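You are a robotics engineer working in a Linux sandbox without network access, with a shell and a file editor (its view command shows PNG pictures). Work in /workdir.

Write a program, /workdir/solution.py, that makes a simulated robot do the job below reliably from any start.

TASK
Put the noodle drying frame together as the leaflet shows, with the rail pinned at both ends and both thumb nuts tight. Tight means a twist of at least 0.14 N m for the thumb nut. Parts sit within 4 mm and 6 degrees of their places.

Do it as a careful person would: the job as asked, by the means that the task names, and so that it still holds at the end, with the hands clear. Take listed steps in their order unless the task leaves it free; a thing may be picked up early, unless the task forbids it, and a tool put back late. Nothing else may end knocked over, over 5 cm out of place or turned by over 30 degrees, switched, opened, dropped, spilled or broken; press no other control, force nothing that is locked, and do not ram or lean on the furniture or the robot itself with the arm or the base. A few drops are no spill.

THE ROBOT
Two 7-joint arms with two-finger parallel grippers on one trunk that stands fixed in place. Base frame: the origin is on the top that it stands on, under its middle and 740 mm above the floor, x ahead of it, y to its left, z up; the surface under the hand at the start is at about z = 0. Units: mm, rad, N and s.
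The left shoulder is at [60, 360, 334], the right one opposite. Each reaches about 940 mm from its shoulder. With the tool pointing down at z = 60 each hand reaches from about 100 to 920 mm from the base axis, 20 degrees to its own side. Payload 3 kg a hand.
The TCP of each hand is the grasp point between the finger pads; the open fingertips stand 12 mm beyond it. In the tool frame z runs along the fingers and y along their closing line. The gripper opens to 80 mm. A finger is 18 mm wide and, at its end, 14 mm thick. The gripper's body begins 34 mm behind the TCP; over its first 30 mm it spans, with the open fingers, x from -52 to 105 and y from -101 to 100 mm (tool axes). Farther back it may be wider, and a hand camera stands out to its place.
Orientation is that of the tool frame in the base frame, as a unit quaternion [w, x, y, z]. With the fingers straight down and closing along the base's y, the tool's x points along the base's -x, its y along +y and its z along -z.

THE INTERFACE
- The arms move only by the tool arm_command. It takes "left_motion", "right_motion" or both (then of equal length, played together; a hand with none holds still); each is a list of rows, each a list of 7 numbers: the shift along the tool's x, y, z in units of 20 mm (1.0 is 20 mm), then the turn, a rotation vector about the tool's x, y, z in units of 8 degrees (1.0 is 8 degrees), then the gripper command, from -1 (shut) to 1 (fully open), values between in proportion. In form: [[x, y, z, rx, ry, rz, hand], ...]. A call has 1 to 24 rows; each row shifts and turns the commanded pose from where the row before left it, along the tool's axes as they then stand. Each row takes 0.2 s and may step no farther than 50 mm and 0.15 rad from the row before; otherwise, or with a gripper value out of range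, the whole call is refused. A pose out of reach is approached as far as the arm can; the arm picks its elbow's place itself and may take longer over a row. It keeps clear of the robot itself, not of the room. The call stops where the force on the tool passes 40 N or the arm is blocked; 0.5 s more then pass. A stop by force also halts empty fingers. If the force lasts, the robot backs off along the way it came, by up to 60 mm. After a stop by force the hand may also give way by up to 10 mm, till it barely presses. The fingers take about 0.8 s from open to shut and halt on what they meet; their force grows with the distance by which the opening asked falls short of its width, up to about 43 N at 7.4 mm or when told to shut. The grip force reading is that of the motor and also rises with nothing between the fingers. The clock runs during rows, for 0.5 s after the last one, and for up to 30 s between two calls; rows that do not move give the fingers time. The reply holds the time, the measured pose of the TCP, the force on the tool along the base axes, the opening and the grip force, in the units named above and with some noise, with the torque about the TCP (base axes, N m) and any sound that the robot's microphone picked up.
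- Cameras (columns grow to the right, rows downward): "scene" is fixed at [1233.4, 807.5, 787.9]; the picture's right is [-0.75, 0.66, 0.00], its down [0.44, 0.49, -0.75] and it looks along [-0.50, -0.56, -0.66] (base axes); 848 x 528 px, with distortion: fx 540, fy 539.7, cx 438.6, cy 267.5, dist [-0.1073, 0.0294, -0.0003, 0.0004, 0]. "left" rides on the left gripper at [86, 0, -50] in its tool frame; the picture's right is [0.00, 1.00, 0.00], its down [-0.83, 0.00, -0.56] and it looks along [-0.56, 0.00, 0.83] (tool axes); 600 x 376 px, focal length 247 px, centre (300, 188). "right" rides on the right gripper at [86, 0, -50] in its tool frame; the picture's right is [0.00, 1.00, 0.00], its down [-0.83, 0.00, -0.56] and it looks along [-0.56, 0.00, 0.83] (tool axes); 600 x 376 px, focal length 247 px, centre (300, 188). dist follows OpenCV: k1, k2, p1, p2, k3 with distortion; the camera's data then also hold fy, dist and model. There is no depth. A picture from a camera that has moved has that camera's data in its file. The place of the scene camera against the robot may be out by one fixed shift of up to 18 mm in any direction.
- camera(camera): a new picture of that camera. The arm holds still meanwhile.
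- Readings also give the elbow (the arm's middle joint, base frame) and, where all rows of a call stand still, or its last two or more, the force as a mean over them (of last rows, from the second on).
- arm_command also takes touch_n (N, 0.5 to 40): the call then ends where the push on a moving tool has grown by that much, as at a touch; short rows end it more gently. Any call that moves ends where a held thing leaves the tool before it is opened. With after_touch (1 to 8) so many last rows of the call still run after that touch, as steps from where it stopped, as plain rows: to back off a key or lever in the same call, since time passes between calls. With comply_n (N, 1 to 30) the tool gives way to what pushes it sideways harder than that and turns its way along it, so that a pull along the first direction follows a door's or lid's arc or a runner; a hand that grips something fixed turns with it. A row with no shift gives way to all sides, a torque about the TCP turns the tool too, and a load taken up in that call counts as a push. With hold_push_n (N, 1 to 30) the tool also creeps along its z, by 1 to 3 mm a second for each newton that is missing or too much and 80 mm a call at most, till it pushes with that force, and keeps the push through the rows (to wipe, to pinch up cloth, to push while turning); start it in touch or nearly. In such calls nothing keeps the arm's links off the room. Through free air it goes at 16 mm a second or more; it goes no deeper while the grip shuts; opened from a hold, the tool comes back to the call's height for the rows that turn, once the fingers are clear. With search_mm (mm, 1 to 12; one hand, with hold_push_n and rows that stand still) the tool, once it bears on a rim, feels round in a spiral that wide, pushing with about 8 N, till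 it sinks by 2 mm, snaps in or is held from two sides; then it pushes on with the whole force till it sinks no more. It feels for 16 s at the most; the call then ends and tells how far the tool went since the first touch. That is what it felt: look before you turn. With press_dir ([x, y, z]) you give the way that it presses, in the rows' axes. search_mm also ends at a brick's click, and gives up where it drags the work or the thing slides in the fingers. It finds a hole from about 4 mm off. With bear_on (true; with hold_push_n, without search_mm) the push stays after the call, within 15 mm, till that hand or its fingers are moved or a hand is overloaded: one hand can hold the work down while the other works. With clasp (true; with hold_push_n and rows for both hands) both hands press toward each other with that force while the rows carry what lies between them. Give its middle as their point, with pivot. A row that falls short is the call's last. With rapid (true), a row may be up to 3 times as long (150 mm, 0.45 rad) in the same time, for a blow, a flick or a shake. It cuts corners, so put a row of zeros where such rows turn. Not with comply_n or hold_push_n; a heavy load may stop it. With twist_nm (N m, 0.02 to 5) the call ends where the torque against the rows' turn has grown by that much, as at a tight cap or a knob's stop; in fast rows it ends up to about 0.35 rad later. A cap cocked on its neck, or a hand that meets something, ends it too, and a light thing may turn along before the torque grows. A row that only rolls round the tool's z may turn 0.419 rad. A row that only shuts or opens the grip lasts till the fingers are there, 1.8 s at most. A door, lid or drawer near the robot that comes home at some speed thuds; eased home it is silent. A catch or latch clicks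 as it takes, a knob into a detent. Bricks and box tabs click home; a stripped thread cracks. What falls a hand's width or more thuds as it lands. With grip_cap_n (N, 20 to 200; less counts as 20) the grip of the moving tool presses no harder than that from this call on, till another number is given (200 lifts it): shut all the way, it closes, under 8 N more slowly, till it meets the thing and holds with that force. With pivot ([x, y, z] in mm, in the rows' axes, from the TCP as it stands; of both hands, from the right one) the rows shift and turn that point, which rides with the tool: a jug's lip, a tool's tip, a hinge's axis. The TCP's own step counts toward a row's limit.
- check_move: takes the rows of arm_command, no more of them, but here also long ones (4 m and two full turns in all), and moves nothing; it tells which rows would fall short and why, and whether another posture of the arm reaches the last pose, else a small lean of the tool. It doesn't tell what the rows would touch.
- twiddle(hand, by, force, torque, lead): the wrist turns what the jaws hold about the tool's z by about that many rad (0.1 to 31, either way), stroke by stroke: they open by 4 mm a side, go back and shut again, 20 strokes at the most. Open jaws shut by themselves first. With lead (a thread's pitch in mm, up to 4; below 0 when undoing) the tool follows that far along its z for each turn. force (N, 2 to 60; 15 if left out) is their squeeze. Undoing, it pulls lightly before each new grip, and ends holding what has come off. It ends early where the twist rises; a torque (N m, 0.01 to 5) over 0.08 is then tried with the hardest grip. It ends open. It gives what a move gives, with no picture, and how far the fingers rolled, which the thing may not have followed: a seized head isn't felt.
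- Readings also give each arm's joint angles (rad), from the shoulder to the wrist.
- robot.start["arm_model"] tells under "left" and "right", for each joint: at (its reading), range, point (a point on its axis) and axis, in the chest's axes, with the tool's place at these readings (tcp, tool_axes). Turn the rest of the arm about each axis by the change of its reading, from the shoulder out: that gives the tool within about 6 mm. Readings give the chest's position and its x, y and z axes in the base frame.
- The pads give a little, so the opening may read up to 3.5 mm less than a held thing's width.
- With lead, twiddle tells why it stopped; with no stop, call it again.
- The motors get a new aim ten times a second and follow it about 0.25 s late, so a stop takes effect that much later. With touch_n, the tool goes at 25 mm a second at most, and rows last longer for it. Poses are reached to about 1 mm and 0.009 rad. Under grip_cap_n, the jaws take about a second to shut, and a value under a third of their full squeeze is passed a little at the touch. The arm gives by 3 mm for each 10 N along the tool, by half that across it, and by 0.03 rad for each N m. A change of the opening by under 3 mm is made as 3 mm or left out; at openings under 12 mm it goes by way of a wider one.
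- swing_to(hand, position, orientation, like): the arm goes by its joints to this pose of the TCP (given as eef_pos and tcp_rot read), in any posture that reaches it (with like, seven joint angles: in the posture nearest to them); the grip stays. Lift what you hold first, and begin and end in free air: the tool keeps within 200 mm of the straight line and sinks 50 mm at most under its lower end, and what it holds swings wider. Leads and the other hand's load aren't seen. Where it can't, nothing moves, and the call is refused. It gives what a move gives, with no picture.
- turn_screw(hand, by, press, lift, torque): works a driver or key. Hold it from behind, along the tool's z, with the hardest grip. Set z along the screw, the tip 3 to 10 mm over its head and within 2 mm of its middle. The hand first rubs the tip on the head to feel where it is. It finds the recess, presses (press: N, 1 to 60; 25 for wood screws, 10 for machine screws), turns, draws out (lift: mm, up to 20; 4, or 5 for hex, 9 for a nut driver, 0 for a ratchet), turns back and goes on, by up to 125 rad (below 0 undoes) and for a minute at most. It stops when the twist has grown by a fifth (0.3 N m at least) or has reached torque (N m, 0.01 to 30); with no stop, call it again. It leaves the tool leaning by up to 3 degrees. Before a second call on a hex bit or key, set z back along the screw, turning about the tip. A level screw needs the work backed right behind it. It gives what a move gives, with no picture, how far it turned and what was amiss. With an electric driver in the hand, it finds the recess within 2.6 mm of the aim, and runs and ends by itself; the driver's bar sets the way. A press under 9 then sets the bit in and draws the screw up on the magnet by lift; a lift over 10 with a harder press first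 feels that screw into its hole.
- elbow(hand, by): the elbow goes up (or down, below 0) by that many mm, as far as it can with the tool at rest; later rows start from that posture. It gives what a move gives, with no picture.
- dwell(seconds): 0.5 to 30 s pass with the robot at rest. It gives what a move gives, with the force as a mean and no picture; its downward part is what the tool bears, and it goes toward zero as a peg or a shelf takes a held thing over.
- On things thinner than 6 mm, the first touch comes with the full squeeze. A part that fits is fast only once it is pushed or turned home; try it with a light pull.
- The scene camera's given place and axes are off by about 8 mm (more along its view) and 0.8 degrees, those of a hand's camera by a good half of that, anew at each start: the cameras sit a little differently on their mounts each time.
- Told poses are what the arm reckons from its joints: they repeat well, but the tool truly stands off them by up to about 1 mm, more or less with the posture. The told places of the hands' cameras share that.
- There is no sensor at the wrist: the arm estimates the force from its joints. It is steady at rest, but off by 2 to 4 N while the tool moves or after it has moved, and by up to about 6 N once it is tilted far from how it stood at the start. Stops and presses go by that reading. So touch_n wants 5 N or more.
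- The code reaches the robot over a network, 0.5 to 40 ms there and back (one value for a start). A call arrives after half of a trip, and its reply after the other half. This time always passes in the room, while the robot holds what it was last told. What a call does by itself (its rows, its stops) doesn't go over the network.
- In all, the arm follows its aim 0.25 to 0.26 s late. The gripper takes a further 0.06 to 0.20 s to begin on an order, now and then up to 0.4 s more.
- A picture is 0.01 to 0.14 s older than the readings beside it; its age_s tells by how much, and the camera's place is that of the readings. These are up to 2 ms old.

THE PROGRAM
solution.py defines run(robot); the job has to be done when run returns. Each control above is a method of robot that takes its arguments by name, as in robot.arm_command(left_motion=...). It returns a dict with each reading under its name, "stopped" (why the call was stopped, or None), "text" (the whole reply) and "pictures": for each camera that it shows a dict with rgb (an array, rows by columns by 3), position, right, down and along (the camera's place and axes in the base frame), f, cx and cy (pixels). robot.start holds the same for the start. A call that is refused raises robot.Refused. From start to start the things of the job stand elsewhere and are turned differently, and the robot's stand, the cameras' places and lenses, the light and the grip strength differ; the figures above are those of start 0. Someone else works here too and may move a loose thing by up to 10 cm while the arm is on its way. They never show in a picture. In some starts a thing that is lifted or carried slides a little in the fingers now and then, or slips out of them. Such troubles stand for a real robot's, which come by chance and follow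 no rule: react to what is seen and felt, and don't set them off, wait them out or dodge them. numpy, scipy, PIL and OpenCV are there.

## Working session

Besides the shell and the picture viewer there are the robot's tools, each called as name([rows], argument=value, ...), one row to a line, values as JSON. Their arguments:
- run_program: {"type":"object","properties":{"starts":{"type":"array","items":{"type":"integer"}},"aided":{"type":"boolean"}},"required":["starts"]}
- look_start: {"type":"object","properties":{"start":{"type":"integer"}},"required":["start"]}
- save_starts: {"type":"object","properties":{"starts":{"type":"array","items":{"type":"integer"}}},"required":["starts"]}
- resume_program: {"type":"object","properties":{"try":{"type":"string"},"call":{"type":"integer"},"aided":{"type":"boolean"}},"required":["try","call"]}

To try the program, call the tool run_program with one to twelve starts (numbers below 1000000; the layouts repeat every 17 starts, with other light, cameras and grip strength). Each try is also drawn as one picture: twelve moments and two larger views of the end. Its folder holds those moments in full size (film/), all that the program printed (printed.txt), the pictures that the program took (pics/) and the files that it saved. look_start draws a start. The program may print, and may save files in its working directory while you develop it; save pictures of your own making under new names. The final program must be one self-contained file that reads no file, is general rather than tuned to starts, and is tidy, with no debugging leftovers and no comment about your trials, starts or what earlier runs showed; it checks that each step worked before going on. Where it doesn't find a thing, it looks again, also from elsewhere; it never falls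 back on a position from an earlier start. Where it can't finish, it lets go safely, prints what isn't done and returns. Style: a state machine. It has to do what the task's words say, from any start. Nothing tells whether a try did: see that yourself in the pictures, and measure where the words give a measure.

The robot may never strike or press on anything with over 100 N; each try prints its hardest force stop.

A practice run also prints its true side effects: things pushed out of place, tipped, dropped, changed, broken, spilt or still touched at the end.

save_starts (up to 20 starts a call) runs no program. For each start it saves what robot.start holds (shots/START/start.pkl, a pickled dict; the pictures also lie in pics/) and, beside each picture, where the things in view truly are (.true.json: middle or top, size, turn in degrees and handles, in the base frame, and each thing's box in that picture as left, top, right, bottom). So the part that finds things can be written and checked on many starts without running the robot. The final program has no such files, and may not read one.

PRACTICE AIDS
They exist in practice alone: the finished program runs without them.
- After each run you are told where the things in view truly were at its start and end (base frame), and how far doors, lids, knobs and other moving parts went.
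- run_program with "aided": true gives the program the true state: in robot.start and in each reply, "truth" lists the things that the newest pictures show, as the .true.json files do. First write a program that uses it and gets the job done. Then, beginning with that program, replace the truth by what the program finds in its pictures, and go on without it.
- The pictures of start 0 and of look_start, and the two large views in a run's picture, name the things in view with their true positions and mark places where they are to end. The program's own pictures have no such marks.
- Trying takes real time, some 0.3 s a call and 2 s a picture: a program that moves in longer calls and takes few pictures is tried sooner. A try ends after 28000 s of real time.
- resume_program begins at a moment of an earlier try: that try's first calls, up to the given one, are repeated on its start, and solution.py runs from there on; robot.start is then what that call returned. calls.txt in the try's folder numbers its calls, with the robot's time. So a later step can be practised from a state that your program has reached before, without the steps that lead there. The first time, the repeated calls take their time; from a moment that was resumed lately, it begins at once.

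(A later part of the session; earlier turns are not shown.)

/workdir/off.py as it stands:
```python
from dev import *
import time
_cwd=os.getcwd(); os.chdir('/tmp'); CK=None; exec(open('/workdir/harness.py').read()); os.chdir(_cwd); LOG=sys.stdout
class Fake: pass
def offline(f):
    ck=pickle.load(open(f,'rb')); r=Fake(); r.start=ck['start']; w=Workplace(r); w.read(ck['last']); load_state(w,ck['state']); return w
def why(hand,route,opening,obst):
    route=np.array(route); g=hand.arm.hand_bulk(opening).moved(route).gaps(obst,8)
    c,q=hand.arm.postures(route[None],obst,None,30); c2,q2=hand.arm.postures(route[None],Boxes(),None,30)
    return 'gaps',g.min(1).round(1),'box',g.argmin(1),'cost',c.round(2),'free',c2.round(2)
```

run_program(starts=[162,163,164,165,166,167,168,169,170,171,172,173], aided=true)

```text
start 162: the program ran to its end; ended at 1949 s after 1053 calls; force stops 0; side effects: none; picture: runs/048_start162/film.png
truly, at the start (base frame, mm): frame plank middle [660.0, 153.0, 14.0], turned -88.0 degrees; frame upright middle [730.0, 363.0, 8.0], turned 9.0 degrees; notched arm middle [638.0, 688.0, 11.0], turned -97.0 degrees; locking pin middle [829.0, 216.0, 26.0], turned 88.0 degrees; frame upright middle [722.0, 441.0, 8.0], turned 6.0 degrees; notched arm middle [722.0, 567.0, 11.0], turned -82.0 degrees; locking pin middle [793.0, 221.0, 24.0], turned -88.0 degrees; frame rail middle [750.0, 150.0, 10.0], turned 90.0 degrees; drying rod middle [711.0, -301.0, 16.0], turned -172.0 degrees; drying rod middle [705.0, -262.0, 16.0], turned -172.0 degrees; drying rod middle [698.0, -218.0, 16.0], turned -172.0 degrees; drying rod middle [692.0, -176.0, 16.0], turned -172.0 degrees; drying rod middle [686.0, -135.0, 16.0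], turned -172.0 degrees; drying rod middle [680.0, -93.0, 16.0], turned -172.0 degrees; thumb nut middle [838.0, 78.0, 8.0], turned 150.0 degrees; thumb nut middle [791.0, 160.0, 8.0], turned 80.0 degrees
truly, at the end (base frame, mm): frame plank middle [661.0, 154.0, 14.0], turned -88.0 degrees; frame upright middle [665.0, 39.0, 118.0], turned -88.0 degrees; notched arm middle [665.0, 39.0, 209.0], turned -88.0 degrees; locking pin middle [666.0, 21.0, 101.0], turned 12.0 degrees; frame upright middle [657.0, 269.0, 118.0], turned -88.0 degrees; notched arm middle [657.0, 270.0, 209.0], turned -88.0 degrees; locking pin middle [657.0, 290.0, 101.0], turned 45.0 degrees; frame rail middle [661.0, 155.0, 97.0], turned 92.0 degrees; drying rod middle [600.0, 152.0, 217.0], turned -88.0 degrees; drying rod middle [569.0, 151.0, 217.0], turned -88.0 degrees; drying rod middle [693.0, 157.0, 217.0], turned -88.0 degrees; drying rod middle [629.0, 153.0, 217.0], turned -88.0 degrees; drying rod middle [723.0, 157.0, 217.0], turned -88.0 degrees; drying rod middle [753.0, 157.0, 217.0], turned -88.0 degrees; thumb nut middle [665.0, 39.0, 228.0], turned 49.0 degrees; thumb nut middle [657.0, 269.0, 228.0], turned -156.0 degrees
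Trouble: the nut has slipped out of the fingers.
Trouble: the nut has slipped out of the fingers.
Trouble: something has been moved.
Trouble: the upright has slipped out of the fingers.
Trouble: the rail has slipped out of the fingers.
Trouble: the rail has slipped out of the fingers.
Trouble: the hand met something over the pin.
Trouble: the nut does not lie as it was thought to.
Trouble: the rod has slipped out of the fingers.
The frame is together.

start 163: the program ran to its end; ended at 1802 s after 999 calls; force stops 0; side effects: nr arm1 was dropped, not set down; nr arm2 was dropped, not set down; picture: runs/048_start163/film.png
truly, at the start (base frame, mm): frame plank middle [640.0, 273.0, 14.0], turned 93.0 degrees; frame upright middle [658.0, 476.0, 8.0], turned -2.0 degrees; notched arm middle [725.0, 629.0, 11.0], turned 98.0 degrees; locking pin middle [834.0, 208.0, 24.0], turned 168.0 degrees; frame upright middle [698.0, 556.0, 8.0], turned 6.0 degrees; notched arm middle [680.0, 787.0, 11.0], turned -85.0 degrees; locking pin middle [871.0, 313.0, 24.0], turned -140.0 degrees; frame rail middle [741.0, 250.0, 10.0], turned 87.0 degrees; drying rod middle [668.0, -209.0, 16.0], turned -163.0 degrees; drying rod middle [657.0, -171.0, 16.0], turned -163.0 degrees; drying rod middle [643.0, -129.0, 16.0], turned -163.0 degrees; drying rod middle [631.0, -89.0, 16.0], turned -163.0 degrees; drying rod middle [618.0, -49.0, 16.0], turned -163.0 degrees; drying rod middle [606.0, -9.0, 16.0], turned -163.0 degrees; thumb nut middle [834.0, 107.0, 8.0], turned 89.0 degrees; thumb nut middle [808.0, 156.0, 8.0], turned -57.0 degrees
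truly, at the end (base frame, mm): frame plank middle [640.0, 273.0, 14.0], turned 92.0 degrees; frame upright middle [645.0, 158.0, 118.0], turned -88.0 degrees; notched arm middle [645.0, 157.0, 209.0], turned 92.0 degrees; locking pin middle [635.0, 405.0, 101.0], turned 150.0 degrees; frame upright middle [636.0, 388.0, 118.0], turned -88.0 degrees; notched arm middle [636.0, 388.0, 209.0], turned -88.0 degrees; locking pin middle [646.0, 138.0, 101.0], turned 23.0 degrees; frame rail middle [641.0, 272.0, 97.0], turned 92.0 degrees; drying rod middle [549.0, 268.0, 217.0], turned -88.0 degrees; drying rod middle [578.0, 270.0, 217.0], turned -88.0 degrees; drying rod middle [609.0, 270.0, 217.0], turned -88.0 degrees; drying rod middle [703.0, 275.0, 217.0], turned -88.0 degrees; drying rod middle [733.0, 275.0, 217.0], turned -88.0 degrees; drying rod middle [673.0, 275.0, 217.0], turned -88.0 degrees; thumb nut middle [645.0, 158.0, 228.0], turned 150.0 degrees; thumb nut middle [636.0, 388.0, 228.0], turned -51.0 degrees
Trouble: something has been moved.
Trouble: the nut has slipped out of the fingers.
Trouble: the frame is not where it was.
Trouble: the arm has slipped out of the fingers.
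Trouble: the arm has slipped out of the fingers.
Trouble: the arm has slipped out of the fingers.
Trouble: the arm has slipped out of the fingers.
Trouble: the arm has slipped out of the fingers.
Trouble: the arm has slipped out of the fingers.
Trouble: the rod has slipped out of the fingers.
Trouble: the rod has slipped out of the fingers.
The frame is together.

start 164: the program ran to its end; ended at 540 s after 256 calls; force stops 0; side effects: none; picture: runs/048_start164/film.png
truly, at the start (base frame, mm): frame plank middle [647.0, 83.0, 14.0], turned -86.0 degrees; frame upright middle [642.0, 308.0, 8.0], turned 0.0 degrees; notched arm middle [753.0, 458.0, 11.0], turned -89.0 degrees; locking pin middle [849.0, 233.0, 26.0], turned 106.0 degrees; frame upright middle [757.0, 394.0, 8.0], turned 3.0 degrees; notched arm middle [669.0, 616.0, 11.0], turned 43.0 degrees; locking pin middle [787.0, 290.0, 24.0], turned -64.0 degrees; frame rail middle [750.0, 100.0, 10.0], turned 90.0 degrees; drying rod middle [718.0, -365.0, 16.0], turned -168.0 degrees; drying rod middle [709.0, -326.0, 16.0], turned -168.0 degrees; drying rod middle [700.0, -283.0, 16.0], turned -168.0 degrees; drying rod middle [691.0, -242.0, 16.0], turned -168.0 degrees; drying rod middle [682.0, -201.0, 16.0], turned -168.0 degrees; drying rod middle [673.0, -160.0, 16.0], turned -168.0 degrees; thumb nut middle [840.0, -12.0, 8.0], turned 130.0 degrees; thumb nut middle [792.0, 96.0, 8.0], turned 104.0 degrees
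truly, at the end (base frame, mm): frame plank middle [647.0, 83.0, 14.0], turned -86.0 degrees; frame upright middle [598.0, 332.0, 8.0], turned -4.0 degrees; notched arm middle [753.0, 458.0, 11.0], turned -89.0 degrees; locking pin middle [739.0, -88.0, 24.0], turned 4.0 degrees; frame upright middle [757.0, 394.0, 8.0], turned 45.0 degrees; notched arm middle [669.0, 616.0, 11.0], turned 43.0 degrees; locking pin middle [787.0, 290.0, 24.0], turned -64.0 degrees; frame rail middle [433.0, 500.0, 10.0], turned -45.0 degrees; drying rod middle [718.0, -365.0, 16.0], turned -168.0 degrees; drying rod middle [709.0, -326.0, 16.0], turned -168.0 degrees; drying rod middle [700.0, -283.0, 16.0], turned -168.0 degrees; drying rod middle [691.0, -242.0, 16.0], turned -168.0 degrees; drying rod middle [682.0, -201.0, 16.0], turned -168.0 degrees; drying rod middle [673.0, -160.0, 16.0], turned -168.0 degrees; thumb nut middle [481.0, 590.0, 8.0], turned -51.0 degrees; thumb nut middle [589.0, 517.0, 8.0], turned 142.0 degrees
Trouble: the pin has slipped out of the fingers.
Trouble: the upright has slipped out of the fingers.
Trouble: the upright has slipped out of the fingers.
Trouble: the hand met something over the upright.
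Trouble: the rail has slipped out of the fingers.
Trouble: the rail has slipped out of the fingers.
Not done: upright, upright, rail, pin, pin, arm, arm, nut, nut, rod, rod, rod, rod, rod, rod

start 165: the program ran to its end; ended at 891 s after 457 calls; force stops 0; side effects: none; picture: runs/048_start165/film.png
truly, at the start (base frame, mm): frame plank middle [573.0, 166.0, 14.0], turned -102.0 degrees; frame upright middle [693.0, 375.0, 8.0], turned 9.0 degrees; notched arm middle [702.0, 519.0, 11.0], turned 88.0 degrees; locking pin middle [777.0, 228.0, 24.0], turned -174.0 degrees; frame upright middle [690.0, 448.0, 8.0], turned 3.0 degrees; notched arm middle [701.0, 713.0, 11.0], turned 139.0 degrees; locking pin middle [856.0, 272.0, 26.0], turned -103.0 degrees; frame rail middle [712.0, 152.0, 10.0], turned 98.0 degrees; drying rod middle [711.0, -284.0, 16.0], turned -161.0 degrees; drying rod middle [698.0, -247.0, 16.0], turned -161.0 degrees; drying rod middle [683.0, -205.0, 16.0], turned -161.0 degrees; drying rod middle [670.0, -165.0, 16.0], turned -161.0 degrees; drying rod middle [656.0, -125.0, 16.0], turned -161.0 degrees; drying rod middle [643.0, -86.0, 16.0], turned -161.0 degrees; thumb nut middle [825.0, 0.0, 8.0], turned -94.0 degrees; thumb nut middle [778.0, 141.0, 8.0], turned -17.0 degrees
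truly, at the end (base frame, mm): frame plank middle [576.0, 166.0, 14.0], turned -102.0 degrees; frame upright middle [600.0, 279.0, 118.0], turned -102.0 degrees; notched arm middle [702.0, 519.0, 11.0], turned 88.0 degrees; locking pin middle [604.0, 296.0, 101.0], turned 169.0 degrees; frame upright middle [551.0, 54.0, 118.0], turned -102.0 degrees; notched arm middle [701.0, 713.0, 11.0], turned 139.0 degrees; locking pin middle [696.0, 409.0, 24.0], turned 36.0 degrees; frame rail middle [575.0, 165.0, 97.0], turned 78.0 degrees; drying rod middle [711.0, -284.0, 16.0], turned -161.0 degrees; drying rod middle [698.0, -247.0, 16.0], turned -161.0 degrees; drying rod middle [683.0, -205.0, 16.0], turned -161.0 degrees; drying rod middle [670.0, -165.0, 16.0], turned -161.0 degrees; drying rod middle [656.0, -125.0, 16.0], turned -161.0 degrees; drying rod middle [641.0, -81.0, 19.0], turned -165.0 degrees; thumb nut middle [825.0, 0.0, 8.0], turned -94.0 degrees; thumb nut middle [551.0, 621.0, 8.0], turned 20.0 degrees
Trouble: the nut has slipped out of the fingers.
Trouble: the upright has slipped out of the fingers.
Trouble: the rail has slipped out of the fingers.
Trouble: the pin has slipped out of the fingers.
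Trouble: no pin can be taken to its place.
Trouble: no pin can be taken to its place.
Trouble: no pin can be taken to its place.
Trouble: no pin can be taken to its place.
Trouble: no pin can be taken to its place.
Trouble: no pin can be taken to its place.
Not done: pin, arm, arm, nut, nut, rod, rod, rod, rod, rod, rod

start 166: the program ran to its end; ended at 748 s after 402 calls; force stops 0; side effects: none; picture: runs/048_start166/film.png
truly, at the start (base frame, mm): frame plank middle [636.0, 103.0, 14.0], turned 81.0 degrees; frame upright middle [772.0, 321.0, 8.0], turned 11.0 degrees; notched arm middle [612.0, 532.0, 11.0], turned -92.0 degrees; locking pin middle [757.0, 119.0, 24.0], turned -170.0 degrees; frame upright middle [716.0, 415.0, 8.0], turned -5.0 degrees; notched arm middle [735.0, 643.0, 11.0], turned -64.0 degrees; locking pin middle [752.0, 237.0, 24.0], turned -6.0 degrees; frame rail middle [800.0, 100.0, 10.0], turned 90.0 degrees; drying rod middle [681.0, -325.0, 16.0], turned 172.0 degrees; drying rod middle [687.0, -286.0, 16.0], turned 172.0 degrees; drying rod middle [693.0, -242.0, 16.0], turned 172.0 degrees; drying rod middle [699.0, -201.0, 16.0], turned 172.0 degrees; drying rod middle [705.0, -159.0, 16.0], turned 172.0 degrees; drying rod middle [711.0, -118.0, 16.0], turned 172.0 degrees; thumb nut middle [854.0, -29.0, 8.0], turned -12.0 degrees; thumb nut middle [893.0, 72.0, 8.0], turned 74.0 degrees
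truly, at the end (base frame, mm): frame plank middle [635.0, 103.0, 14.0], turned 81.0 degrees; frame upright middle [592.0, 442.0, 8.0], turned -57.0 degrees; notched arm middle [612.0, 532.0, 11.0], turned -92.0 degrees; locking pin middle [892.0, 242.0, 9.0], turned 84.0 degrees; frame upright middle [698.0, 321.0, 8.0], turned -148.0 degrees; notched arm middle [735.0, 643.0, 11.0], turned -64.0 degrees; locking pin middle [752.0, 237.0, 24.0], turned -6.0 degrees; frame rail middle [481.0, -273.0, 10.0], turned 90.0 degrees; drying rod middle [681.0, -325.0, 16.0], turned 172.0 degrees; drying rod middle [687.0, -286.0, 16.0], turned 172.0 degrees; drying rod middle [693.0, -242.0, 16.0], turned 172.0 degrees; drying rod middle [699.0, -201.0, 16.0], turned 172.0 degrees; drying rod middle [705.0, -159.0, 16.0], turned 172.0 degrees; drying rod middle [711.0, -118.0, 16.0], turned 172.0 degrees; thumb nut middle [625.0, -418.0, 8.0], turned -132.0 degrees; thumb nut middle [444.0, 626.0, 8.0], turned -106.0 degrees
Trouble: the upright has slipped out of the fingers.
Trouble: the pin has slipped out of the fingers.
Trouble: the upright has slipped out of the fingers.
Trouble: the upright has slipped out of the fingers.
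Trouble: the upright has slipped out of the fingers.
Trouble: the upright has slipped out of the fingers.
Not done: upright, upright, rail, pin, pin, arm, arm, nut, nut, rod, rod, rod, rod, rod, rod

start 167: the program ran to its end; ended at 1445 s after 760 calls; force stops 0; side effects: none; picture: runs/048_start167/film.png
truly, at the start (base frame, mm): frame plank middle [582.0, 142.0, 14.0], turned 92.0 degrees; frame upright middle [734.0, 365.0, 8.0], turned -7.0 degrees; notched arm middle [568.0, 539.0, 11.0], turned 92.0 degrees; locking pin middle [885.0, 132.0, 24.0], turned -113.0 degrees; frame upright middle [658.0, 458.0, 8.0], turned 0.0 degrees; notched arm middle [617.0, 662.0, 11.0], turned 99.0 degrees; locking pin middle [751.0, 210.0, 24.0], turned -61.0 degrees; frame rail middle [687.0, 142.0, 10.0], turned 90.0 degrees; drying rod middle [706.0, -294.0, 16.0], turned -175.0 degrees; drying rod middle [702.0, -255.0, 16.0], turned -175.0 degrees; drying rod middle [698.0, -211.0, 16.0], turned -175.0 degrees; drying rod middle [694.0, -169.0, 16.0], turned -175.0 degrees; drying rod middle [690.0, -127.0, 16.0], turned -175.0 degrees; drying rod middle [686.0, -85.0, 16.0], turned -175.0 degrees; thumb nut middle [776.0, 14.0, 8.0], turned 101.0 degrees; thumb nut middle [849.0, 68.0, 8.0], turned -87.0 degrees
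truly, at the end (base frame, mm): frame plank middle [584.0, 143.0, 14.0], turned 92.0 degrees; frame upright middle [588.0, 28.0, 118.0], turned -88.0 degrees; notched arm middle [588.0, 28.0, 209.0], turned 92.0 degrees; locking pin middle [589.0, 8.0, 101.0], turned 7.0 degrees; frame upright middle [579.0, 258.0, 118.0], turned -88.0 degrees; notched arm middle [579.0, 259.0, 209.0], turned 92.0 degrees; frame rail middle [584.0, 141.0, 97.0], turned 92.0 degrees; drying rod middle [615.0, 145.0, 217.0], turned -88.0 degrees; drying rod middle [675.0, 146.0, 217.0], turned -88.0 degrees; drying rod middle [552.0, 142.0, 217.0], turned -88.0 degrees; drying rod middle [522.0, 140.0, 217.0], turned -88.0 degrees; drying rod middle [645.0, 146.0, 217.0], turned -88.0 degrees; drying rod middle [492.0, 139.0, 217.0], turned 92.0 degrees; thumb nut middle [579.0, 258.0, 228.0], turned 179.0 degrees; thumb nut middle [588.0, 28.0, 228.0], turned 8.0 degrees
Trouble: the upright has slipped out of the fingers.
Trouble: the upright has slipped out of the fingers.
Trouble: something has been moved.
Trouble: the arm has slipped out of the fingers.
Trouble: the nut has slipped out of the fingers.
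The frame is together.

start 168: the program ran to its end; ended at 2063 s after 1137 calls; force stops 0; side effects: none; picture: runs/048_start168/film.png
truly, at the start (base frame, mm): frame plank middle [567.0, 77.0, 14.0], turned 83.0 degrees; frame upright middle [690.0, 277.0, 8.0], turned 5.0 degrees; notched arm middle [714.0, 439.0, 11.0], turned 88.0 degrees; locking pin middle [801.0, 123.0, 26.0], turned 63.0 degrees; frame upright middle [742.0, 365.0, 8.0], turned 5.0 degrees; notched arm middle [754.0, 504.0, 11.0], turned 99.0 degrees; locking pin middle [832.0, 279.0, 24.0], turned -2.0 degrees; frame rail middle [724.0, 66.0, 10.0], turned 90.0 degrees; drying rod middle [694.0, -350.0, 16.0], turned 177.0 degrees; drying rod middle [696.0, -310.0, 16.0], turned 177.0 degrees; drying rod middle [698.0, -266.0, 16.0], turned 177.0 degrees; drying rod middle [701.0, -224.0, 16.0], turned 177.0 degrees; drying rod middle [703.0, -182.0, 16.0], turned 177.0 degrees; drying rod middle [706.0, -140.0, 16.0], turned 177.0 degrees; thumb nut middle [827.0, -57.0, 8.0], turned -59.0 degrees; thumb nut middle [773.0, -54.0, 8.0], turned -119.0 degrees
truly, at the end (base frame, mm): frame plank middle [568.0, 78.0, 14.0], turned 83.0 degrees; frame upright middle [583.0, 192.0, 118.0], turned -97.0 degrees; notched arm middle [583.0, 192.0, 209.0], turned 83.0 degrees; locking pin middle [551.0, -56.0, 101.0], turned -17.0 degrees; frame upright middle [554.0, -36.0, 118.0], turned -98.0 degrees; notched arm middle [554.0, -36.0, 209.0], turned 82.0 degrees; locking pin middle [585.0, 211.0, 101.0], turned -41.0 degrees; frame rail middle [568.0, 77.0, 97.0], turned 83.0 degrees; drying rod middle [537.0, 81.0, 217.0], turned -97.0 degrees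; drying rod middle [600.0, 73.0, 217.0], turned -97.0 degrees; drying rod middle [630.0, 69.0, 217.0], turned -97.0 degrees; drying rod middle [660.0, 66.0, 217.0], turned -97.0 degrees; drying rod middle [507.0, 85.0, 217.0], turned -97.0 degrees; drying rod middle [477.0, 89.0, 217.0], turned -97.0 degrees; thumb nut middle [554.0, -36.0, 228.0], turned -136.0 degrees; thumb nut middle [583.0, 192.0, 228.0], turned -52.0 degrees
Trouble: the pin has slipped out of the fingers.
Trouble: the arm has slipped out of the fingers.
Trouble: the arm has slipped out of the fingers.
Trouble: the arm has slipped out of the fingers.
Trouble: the arm has slipped out of the fingers.
Trouble: the arm has slipped out of the fingers.
Trouble: the nut has slipped out of the fingers.
Trouble: the nut has slipped out of the fingers.
Trouble: the rod has slipped out of the fingers.
Trouble: the hand met something over the nut.
Trouble: something has been moved.
The frame is together.

start 169: the program ran to its end; ended at 2563 s after 1530 calls; force stops 0; side effects: none; picture: runs/048_start169/film.png
truly, at the start (base frame, mm): frame plank middle [597.0, 170.0, 14.0], turned 77.0 degrees; frame upright middle [739.0, 376.0, 8.0], turned 6.0 degrees; notched arm middle [730.0, 539.0, 11.0], turned 92.0 degrees; locking pin middle [787.0, 90.0, 24.0], turned -112.0 degrees; frame upright middle [675.0, 454.0, 8.0], turned 5.0 degrees; notched arm middle [742.0, 645.0, 11.0], turned 120.0 degrees; locking pin middle [803.0, 301.0, 24.0], turned 145.0 degrees; frame rail middle [750.0, 150.0, 10.0], turned 90.0 degrees; drying rod middle [649.0, -326.0, 16.0], turned 178.0 degrees; drying rod middle [650.0, -286.0, 16.0], turned 178.0 degrees; drying rod middle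 [652.0, -242.0, 16.0], turned 178.0 degrees; drying rod middle [653.0, -200.0, 16.0], turned 178.0 degrees; drying rod middle [655.0, -158.0, 16.0], turned 178.0 degrees; drying rod middle [656.0, -116.0, 16.0], turned 178.0 degrees; thumb nut middle [723.0, -43.0, 8.0], turned -82.0 degrees; thumb nut middle [836.0, 60.0, 8.0], turned 5.0 degrees
truly, at the end (base frame, mm): frame plank middle [599.0, 168.0, 14.0], turned 77.0 degrees; frame upright middle [626.0, 280.0, 118.0], turned -103.0 degrees; notched arm middle [626.0, 281.0, 209.0], turned 77.0 degrees; locking pin middle [570.0, 38.0, 101.0], turned -97.0 degrees; frame upright middle [573.0, 56.0, 118.0], turned -104.0 degrees; notched arm middle [573.0, 56.0, 209.0], turned 76.0 degrees; frame rail middle [600.0, 168.0, 97.0], turned 77.0 degrees; drying rod middle [540.0, 181.0, 217.0], turned -103.0 degrees; drying rod middle [510.0, 187.0, 217.0], turned -103.0 degrees; drying rod middle [660.0, 153.0, 217.0], turned -103.0 degrees; drying rod middle [630.0, 161.0, 217.0], turned -103.0 degrees; drying rod middle [569.0, 175.0, 217.0], turned -103.0 degrees; drying rod middle [689.0, 145.0, 217.0], turned -103.0 degrees; thumb nut middle [573.0, 56.0, 228.0], turned -77.0 degrees; thumb nut middle [626.0, 280.0, 228.0], turned 144.0 degrees
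Trouble: the rail has slipped out of the fingers.
Trouble: the pin has slipped out of the fingers.
Trouble: the arm has slipped out of the fingers.
Trouble: the nut has slipped out of the fingers.
Trouble: the nut has slipped out of the fingers.
Trouble: the nut has slipped out of the fingers.
Trouble: the rod has slipped out of the fingers.
Trouble: the rod has slipped out of the fingers.
Trouble: the rod has slipped out of the fingers.
The frame is together.

start 170: the program ran to its end; ended at 992 s after 593 calls; force stops 0; side effects: none; picture: runs/048_start170/film.png
truly, at the start (base frame, mm): frame plank middle [641.0, 121.0, 14.0], turned 84.0 degrees; frame upright middle [718.0, 329.0, 8.0], turned 1.0 degrees; notched arm middle [669.0, 643.0, 11.0], turned 90.0 degrees; locking pin middle [787.0, 139.0, 9.0], turned -140.0 degrees; frame upright middle [710.0, 417.0, 8.0], turned 14.0 degrees; notched arm middle [657.0, 548.0, 11.0], turned 70.0 degrees; locking pin middle [833.0, 271.0, 24.0], turned -141.0 degrees; frame rail middle [750.0, 127.0, 10.0], turned 87.0 degrees; drying rod middle [611.0, -346.0, 16.0], turned 167.0 degrees; drying rod middle [620.0, -307.0, 16.0], turned 167.0 degrees; drying rod middle [631.0, -264.0, 16.0], turned 167.0 degrees; drying rod middle [640.0, -223.0, 16.0], turned 167.0 degrees; drying rod middle [650.0, -182.0, 16.0], turned 167.0 degrees; drying rod middle [659.0, -141.0, 16.0], turned 167.0 degrees; thumb nut middle [870.0, 23.0, 8.0], turned 16.0 degrees; thumb nut middle [838.0, 87.0, 8.0], turned 0.0 degrees
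truly, at the end (base frame, mm): frame plank middle [642.0, 121.0, 14.0], turned 84.0 degrees; frame upright middle [654.0, 235.0, 118.0], turned -96.0 degrees; notched arm middle [654.0, 235.0, 209.0], turned 84.0 degrees; frame upright middle [630.0, 7.0, 118.0], turned -96.0 degrees; notched arm middle [678.0, 282.0, 14.0], turned 79.0 degrees; locking pin middle [655.0, 254.0, 101.0], turned -172.0 degrees; frame rail middle [641.0, 121.0, 97.0], turned 84.0 degrees; drying rod middle [611.0, -347.0, 16.0], turned 167.0 degrees; drying rod middle [621.0, -307.0, 16.0], turned 167.0 degrees; drying rod middle [631.0, -264.0, 16.0], turned 167.0 degrees; drying rod middle [640.0, -223.0, 16.0], turned 167.0 degrees; drying rod middle [650.0, -182.0, 16.0], turned 167.0 degrees; drying rod middle [659.0, -141.0, 16.0], turned 167.0 degrees; thumb nut middle [444.0, 626.0, 8.0], turned -165.0 degrees; thumb nut middle [516.0, 482.0, 8.0], turned 149.0 degrees
Trouble: the rail has slipped out of the fingers.
Trouble: the pin has slipped out of the fingers.
Trouble: the upright has slipped out of the fingers.
Trouble: the rail has slipped out of the fingers.
Trouble: the arm has slipped out of the fingers.
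Trouble: no arm can be taken to its place.
Trouble: no arm can be taken to its place.
Trouble: no arm can be taken to its place.
Trouble: no arm can be taken to its place.
Trouble: no arm can be taken to its place.
Trouble: no arm can be taken to its place.
Not done: arm, nut, nut, rod, rod, rod, rod, rod, rod

start 171: the program ran to its end; ended at 1369 s after 729 calls; force stops 0; side effects: none; picture: runs/048_start171/film.png
truly, at the start (base frame, mm): frame plank middle [630.0, 128.0, 14.0], turned 84.0 degrees; frame upright middle [630.0, 364.0, 8.0], turned -6.0 degrees; notched arm middle [683.0, 531.0, 11.0], turned 98.0 degrees; locking pin middle [844.0, 123.0, 24.0], turned -23.0 degrees; frame upright middle [736.0, 450.0, 8.0], turned 1.0 degrees; notched arm middle [718.0, 643.0, 11.0], turned -103.0 degrees; locking pin middle [831.0, 294.0, 24.0], turned -75.0 degrees; frame rail middle [751.0, 101.0, 10.0], turned 87.0 degrees; drying rod middle [587.0, -319.0, 16.0], turned 179.0 degrees; drying rod middle [588.0, -279.0, 16.0], turned 179.0 degrees; drying rod middle [589.0, -235.0, 16.0], turned 179.0 degrees; drying rod middle [590.0, -193.0, 16.0], turned 179.0 degrees; drying rod middle [591.0, -151.0, 16.0], turned 179.0 degrees; drying rod middle [592.0, -109.0, 16.0], turned 179.0 degrees; thumb nut middle [836.0, -82.0, 8.0], turned 78.0 degrees; thumb nut middle [801.0, 71.0, 8.0], turned -14.0 degrees
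truly, at the end (base frame, mm): frame plank middle [631.0, 128.0, 14.0], turned 84.0 degrees; frame upright middle [642.0, 242.0, 118.0], turned -96.0 degrees; notched arm middle [642.0, 243.0, 209.0], turned 84.0 degrees; locking pin middle [644.0, 260.0, 101.0], turned -178.0 degrees; frame upright middle [619.0, 13.0, 118.0], turned -96.0 degrees; notched arm middle [619.0, 13.0, 209.0], turned -96.0 degrees; locking pin middle [617.0, -6.0, 101.0], turned 84.0 degrees; frame rail middle [631.0, 127.0, 97.0], turned 84.0 degrees; drying rod middle [540.0, 138.0, 217.0], turned -96.0 degrees; drying rod middle [570.0, 135.0, 217.0], turned -96.0 degrees; drying rod middle [600.0, 132.0, 217.0], turned -96.0 degrees; drying rod middle [693.0, 123.0, 217.0], turned -96.0 degrees; drying rod middle [723.0, 118.0, 217.0], turned -96.0 degrees; drying rod middle [663.0, 125.0, 217.0], turned -96.0 degrees; thumb nut middle [619.0, 13.0, 228.0], turned -4.0 degrees; thumb nut middle [642.0, 242.0, 228.0], turned 56.0 degrees
Trouble: the pin has slipped out of the fingers.
Trouble: the nut has slipped out of the fingers.
Trouble: the rod has slipped out of the fingers.
The frame is together.

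start 172: the program ran to its end; ended at 1580 s after 842 calls; force stops 0; side effects: none; picture: runs/048_start172/film.png
truly, at the start (base frame, mm): frame plank middle [645.0, 156.0, 14.0], turned 82.0 degrees; frame upright middle [691.0, 377.0, 8.0], turned 0.0 degrees; notched arm middle [739.0, 521.0, 11.0], turned -87.0 degrees; locking pin middle [817.0, 202.0, 26.0], turned 90.0 degrees; frame upright middle [690.0, 448.0, 8.0], turned 3.0 degrees; notched arm middle [617.0, 631.0, 11.0], turned 87.0 degrees; locking pin middle [850.0, 311.0, 24.0], turned 171.0 degrees; frame rail middle [762.0, 149.0, 10.0], turned 87.0 degrees; drying rod middle [691.0, -308.0, 16.0], turned 175.0 degrees; drying rod middle [694.0, -268.0, 16.0], turned 175.0 degrees; drying rod middle [699.0, -224.0, 16.0], turned 175.0 degrees; drying rod middle [703.0, -183.0, 16.0], turned 175.0 degrees; drying rod middle [707.0, -141.0, 16.0], turned 175.0 degrees; drying rod middle [711.0, -99.0, 16.0], turned 175.0 degrees; thumb nut middle [747.0, -43.0, 8.0], turned -110.0 degrees; thumb nut middle [833.0, 67.0, 8.0], turned -143.0 degrees
truly, at the end (base frame, mm): frame plank middle [646.0, 155.0, 14.0], turned 82.0 degrees; frame upright middle [631.0, 41.0, 118.0], turned -98.0 degrees; notched arm middle [662.0, 269.0, 209.0], turned -98.0 degrees; locking pin middle [628.0, 22.0, 101.0], turned -115.0 degrees; frame upright middle [662.0, 269.0, 118.0], turned -98.0 degrees; notched arm middle [631.0, 41.0, 209.0], turned 82.0 degrees; locking pin middle [664.0, 287.0, 101.0], turned 138.0 degrees; frame rail middle [646.0, 155.0, 97.0], turned 82.0 degrees; drying rod middle [678.0, 151.0, 217.0], turned -98.0 degrees; drying rod middle [585.0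, 164.0, 217.0], turned -98.0 degrees; drying rod middle [555.0, 168.0, 217.0], turned -98.0 degrees; drying rod middle [615.0, 160.0, 217.0], turned -98.0 degrees; drying rod middle [738.0, 141.0, 217.0], turned 82.0 degrees; drying rod middle [708.0, 145.0, 217.0], turned -98.0 degrees; thumb nut middle [631.0, 41.0, 228.0], turned -65.0 degrees; thumb nut middle [662.0, 269.0, 228.0], turned -31.0 degrees
Trouble: the arm has slipped out of the fingers.
Trouble: the arm has slipped out of the fingers.
Trouble: the arm has slipped out of the fingers.
Trouble: the arm has slipped out of the fingers.
Trouble: the nut has slipped out of the fingers.
Trouble: the nut has slipped out of the fingers.
Trouble: the nut has slipped out of the fingers.
The frame is together.

start 173: the program ran to its end; ended at 1818 s after 1231 calls; force stops 0; side effects: nr nut1 on the floor; picture: runs/048_start173/film.png
truly, at the start (base frame, mm): frame plank middle [563.0, 115.0, 14.0], turned -94.0 degrees; frame upright middle [735.0, 324.0, 8.0], turned 4.0 degrees; notched arm middle [648.0, 491.0, 11.0], turned 81.0 degrees; locking pin middle [811.0, 72.0, 24.0], turned -95.0 degrees; frame upright middle [705.0, 407.0, 8.0], turned -1.0 degrees; notched arm middle [736.0, 644.0, 11.0], turned -25.0 degrees; locking pin middle [807.0, 256.0, 24.0], turned 110.0 degrees; frame rail middle [729.0, 111.0, 10.0], turned -94.0 degrees; drying rod middle [635.0, -354.0, 16.0], turned 167.0 degrees; drying rod middle [643.0, -315.0, 16.0], turned 167.0 degrees; drying rod middle [653.0, -272.0, 16.0], turned 167.0 degrees; drying rod middle [662.0, -231.0, 16.0], turned 167.0 degrees; drying rod middle [671.0, -190.0, 16.0], turned 167.0 degrees; drying rod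 middle [681.0, -149.0, 16.0], turned 167.0 degrees; thumb nut middle [814.0, -42.0, 8.0], turned 158.0 degrees; thumb nut middle [830.0, 15.0, 8.0], turned -40.0 degrees
truly, at the end (base frame, mm): frame plank middle [564.0, 115.0, 14.0], turned -95.0 degrees; frame upright middle [574.0, 230.0, 118.0], turned -95.0 degrees; notched arm middle [555.0, 1.0, 209.0], turned 85.0 degrees; locking pin middle [554.0, -17.0, 101.0], turned -69.0 degrees; frame upright middle [555.0, 1.0, 118.0], turned -95.0 degrees; notched arm middle [574.0, 229.0, 209.0], turned -95.0 degrees; frame rail middle [564.0, 116.0, 97.0], turned -95.0 degrees; drying rod middle [635.0, -354.0, 16.0], turned 167.0 degrees; drying rod middle [643.0, -315.0, 16.0], turned 167.0 degrees; drying rod middle [653.0, -272.0, 16.0], turned 167.0 degrees; drying rod middle [662.0, -231.0, 16.0], turned 167.0 degrees; drying rod middle [671.0, -190.0, 16.0], turned 167.0 degrees; drying rod middle [681.0, -149.0, 16.0], turned 167.0 degrees; thumb nut middle [574.0, 230.0, 228.0], turned 100.0 degrees
Trouble: the nut has slipped out of the fingers.
Trouble: the upright has slipped out of the fingers.
Trouble: the pin has slipped out of the fingers.
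Trouble: the pin has slipped out of the fingers.
Trouble: the arm has slipped out of the fingers.
Trouble: the arm does not lie as it was thought to.
Trouble: the nut has slipped out of the fingers.
Trouble: no nut can be taken to its place.
Trouble: no nut can be taken to its place.
Trouble: no nut can be taken to its place.
Trouble: no nut can be taken to its place.
Trouble: no nut can be taken to its place.
Trouble: no nut can be taken to its place.
Not done: nut, rod, rod, rod, rod, rod, rod
```

```bash
cd /workdir; pgrep -af fz.py; wc -l /tmp/fz1.txt /tmp/fz2.txt; grep -hE "STUCK|LONG|Error|Traceback" /tmp/fz1.txt /tmp/fz2.txt | sort -k3,3 | head -90; cat /tmp/fz1.txt /tmp/fz2.txt | awk '{print $3}' | sort | uniq -c
```

```text
  179 /tmp/fz1.txt
  148 /tmp/fz2.txt
  327 total
1039 046_start147 arm st5 xy[666.  89.] plank[  6. -19.] on1 axis-1.0 STUCK R* Ra Fa 53
2051 046_start139 arm st6 xy[540. 187.] plank[71. 29.] on1 axis1.0 STUCK  8
2067 046_start146 arm st5 xy[670. 255.] plank[-19. -28.] on1 axis0.0 STUCK Fa 10
1045 046_start146 nut st7 xy[612. 361.] plank[90. 24.] on1 axis0.0 STUCK Fn 65
1048 046_start144 nut st8 xy[659. 333.] plank[105. -48.] on1 axis1.0 STUCK  24
1062 046_start141 nut st8 xy[524. 216.] plank[93. 47.] on1 axis1.0 STUCK  12
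1085 046_start146 nut st7 xy[594. 358.] plank[88. 43.] on1 axis1.0 STUCK Fn 14
1086 046_start146 nut st7 xy[656. 355.] plank[ 83. -19.] on1 axis-1.0 STUCK Fn 12
1119 046_start143 nut st7 xy[688. 230.] plank[ -9. -44.] on1 axis-1.0 STUCK Fn 8
1122 046_start149 nut st7 xy[577.  21.] plank[-90.  46.] on1 axis0.0 STUCK Fn 9
1130 044_start131 nut st8 xy[570.  86.] plank[-78. -13.] on1 axis1.0 STUCK  4
1141 044_start130 nut st8 xy[615. -13.] plank[-93.  41.] on1 axis0.0 STUCK  3
1165 046_start143 nut st7 xy[614. 174.] plank[-59.  35.] on1 axis0.0 STUCK Fn 8
2004 046_start141 nut st7 xy[627.  54.] plank[-89. -13.] on1 axis1.0 STUCK Fn 8
2021 046_start144 nut st7 xy[603. 363.] plank[143.   3.] on1 axis0.0 STUCK Fn 9
2037 046_start147 nut st8 xy[632.  95.] plank[14. 15.] on1 axis1.0 STUCK  36
2042 046_start138 nut st8 xy[664. 169.] plank[ 16. -16.] on1 axis1.0 STUCK  23
2076 044_start129 nut st7 xy[672. 205.] plank[-70. -27.] on1 axis0.0 STUCK Fn 15
2085 046_start140 nut st7 xy[ 345. -297.] plank[-170.   58.] on0 axis0.0 STUCK Fn Rr 12
2135 044_start137 nut st8 xy[647. 265.] plank[139.  -2.] on1 axis-1.0 STUCK  4
1032 046_start147 pin st4 xy[684.  21.] plank[-64. -33.] on1 axis0.0 STUCK  35
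1103 044_start132 pin st3 xy[587. -15.] plank[-125.   30.] on1 axis0.0 STUCK Fp Rr 11
1138 046_start139 pin st4 xy[616. 186.] plank[ 75. -48.] on1 axis0.0 STUCK  4
1139 046_start141 pin st4 xy[543. 269.] plank[142.  15.] on1 axis0.0 STUCK  2
1161 046_start143 pin st3 xy[657. 268.] plank[ 31. -15.] on1 axis0.0 STUCK Fp 9
1164 046_start143 pin st4 xy[663. 192.] plank[-45. -16.] on1 axis0.0 STUCK  2
1168 044_start136 pin st4 xy[650. 196.] plank[77.  1.] on1 axis0.0 STUCK  2
2017 046_start148 pin st3 xy[505.  39.] plank[-138.   40.] on1 axis0.0 STUCK Fp 8
2032 046_start138 pin st4 xy[885. 146.] plank[  22. -238.] on0 axis0.0 STUCK  85
2047 044_start137 pin st3 xy[615. -47.] plank[-176.   -1.] on0 axis0.0 STUCK Fp Rr 41
2050 046_start146 pin st4 xy[872. 324.] plank[  39. -233.] on0 axis0.0 STUCK  6
2061 044_start130 pin st3 xy[669. -83.] plank[-167.   -8.] on0 axis0.0 STUCK Fp 31
2093 046_start149 pin st4 xy[573.   6.] plank[-106.   49.] on1 axis0.0 STUCK  2
2109 044_start132 pin st3 xy[603.  17.] plank[-91.  20.] on1 axis0.0 STUCK Fp 6
2131 044_start127 pin st4 xy[599. 258.] plank[40. 20.] on1 axis0.0 STUCK  2
2145 046_start146 pin st4 xy[789. 357.] plank[  76. -151.] on0 axis0.0 STUCK  2
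2147 044_start133 pin st4 xy[564. 231.] plank[88. 16.] on1 axis0.0 STUCK  2
1101 046_start147 rail st2 xy[690.  83.] plank[ -3. -43.] on1 axis0.0 STUCK R* 4
1154 044_start137 rail st2 xy[679. 210.] plank[ 87. -40.] on1 axis0.0 STUCK R* 2
2006 046_start147 rail st2 xy[611. 153.] plank[74. 31.] on1 axis0.0 STUCK R* 3
2052 044_start135 rail st2 xy[607. 185.] plank[17. -6.] on1 axis0.0 STUCK R* 14
1049 044_start132 rod st14 xy[631.  44.] plank[-59.  -4.] on1 axis1.0 STUCK  13
1065 046_start149 rod st12 xy[689. 181.] plank[ 86. -38.] on1 axis1.0 STUCK Fr Fr 51
1133 044_start136 rod st9 xy[821. -28.] plank[-129. -193.] on0 axis1.0 STUCK Fr Fr Fr Fr Fr 41
2108 044_start137 rod st9 xy[732. 103.] plank[ -12. -103.] on0 axis1.0 STUCK Fr Fr Fr Fr Fr 28
2123 044_start132 rod st9 xy[654.  74.] plank[-25. -21.] on1 axis1.0 STUCK Fr Fr Fr Fr Fr 28
2049 044_start134 upright st0 xy[675. 252.] plank[188. -85.] on0 axis0.0 STUCK Fu R* 148
     30 arm
    119 nut
     78 pin
     32 rail
     41 rod
     27 upright
```

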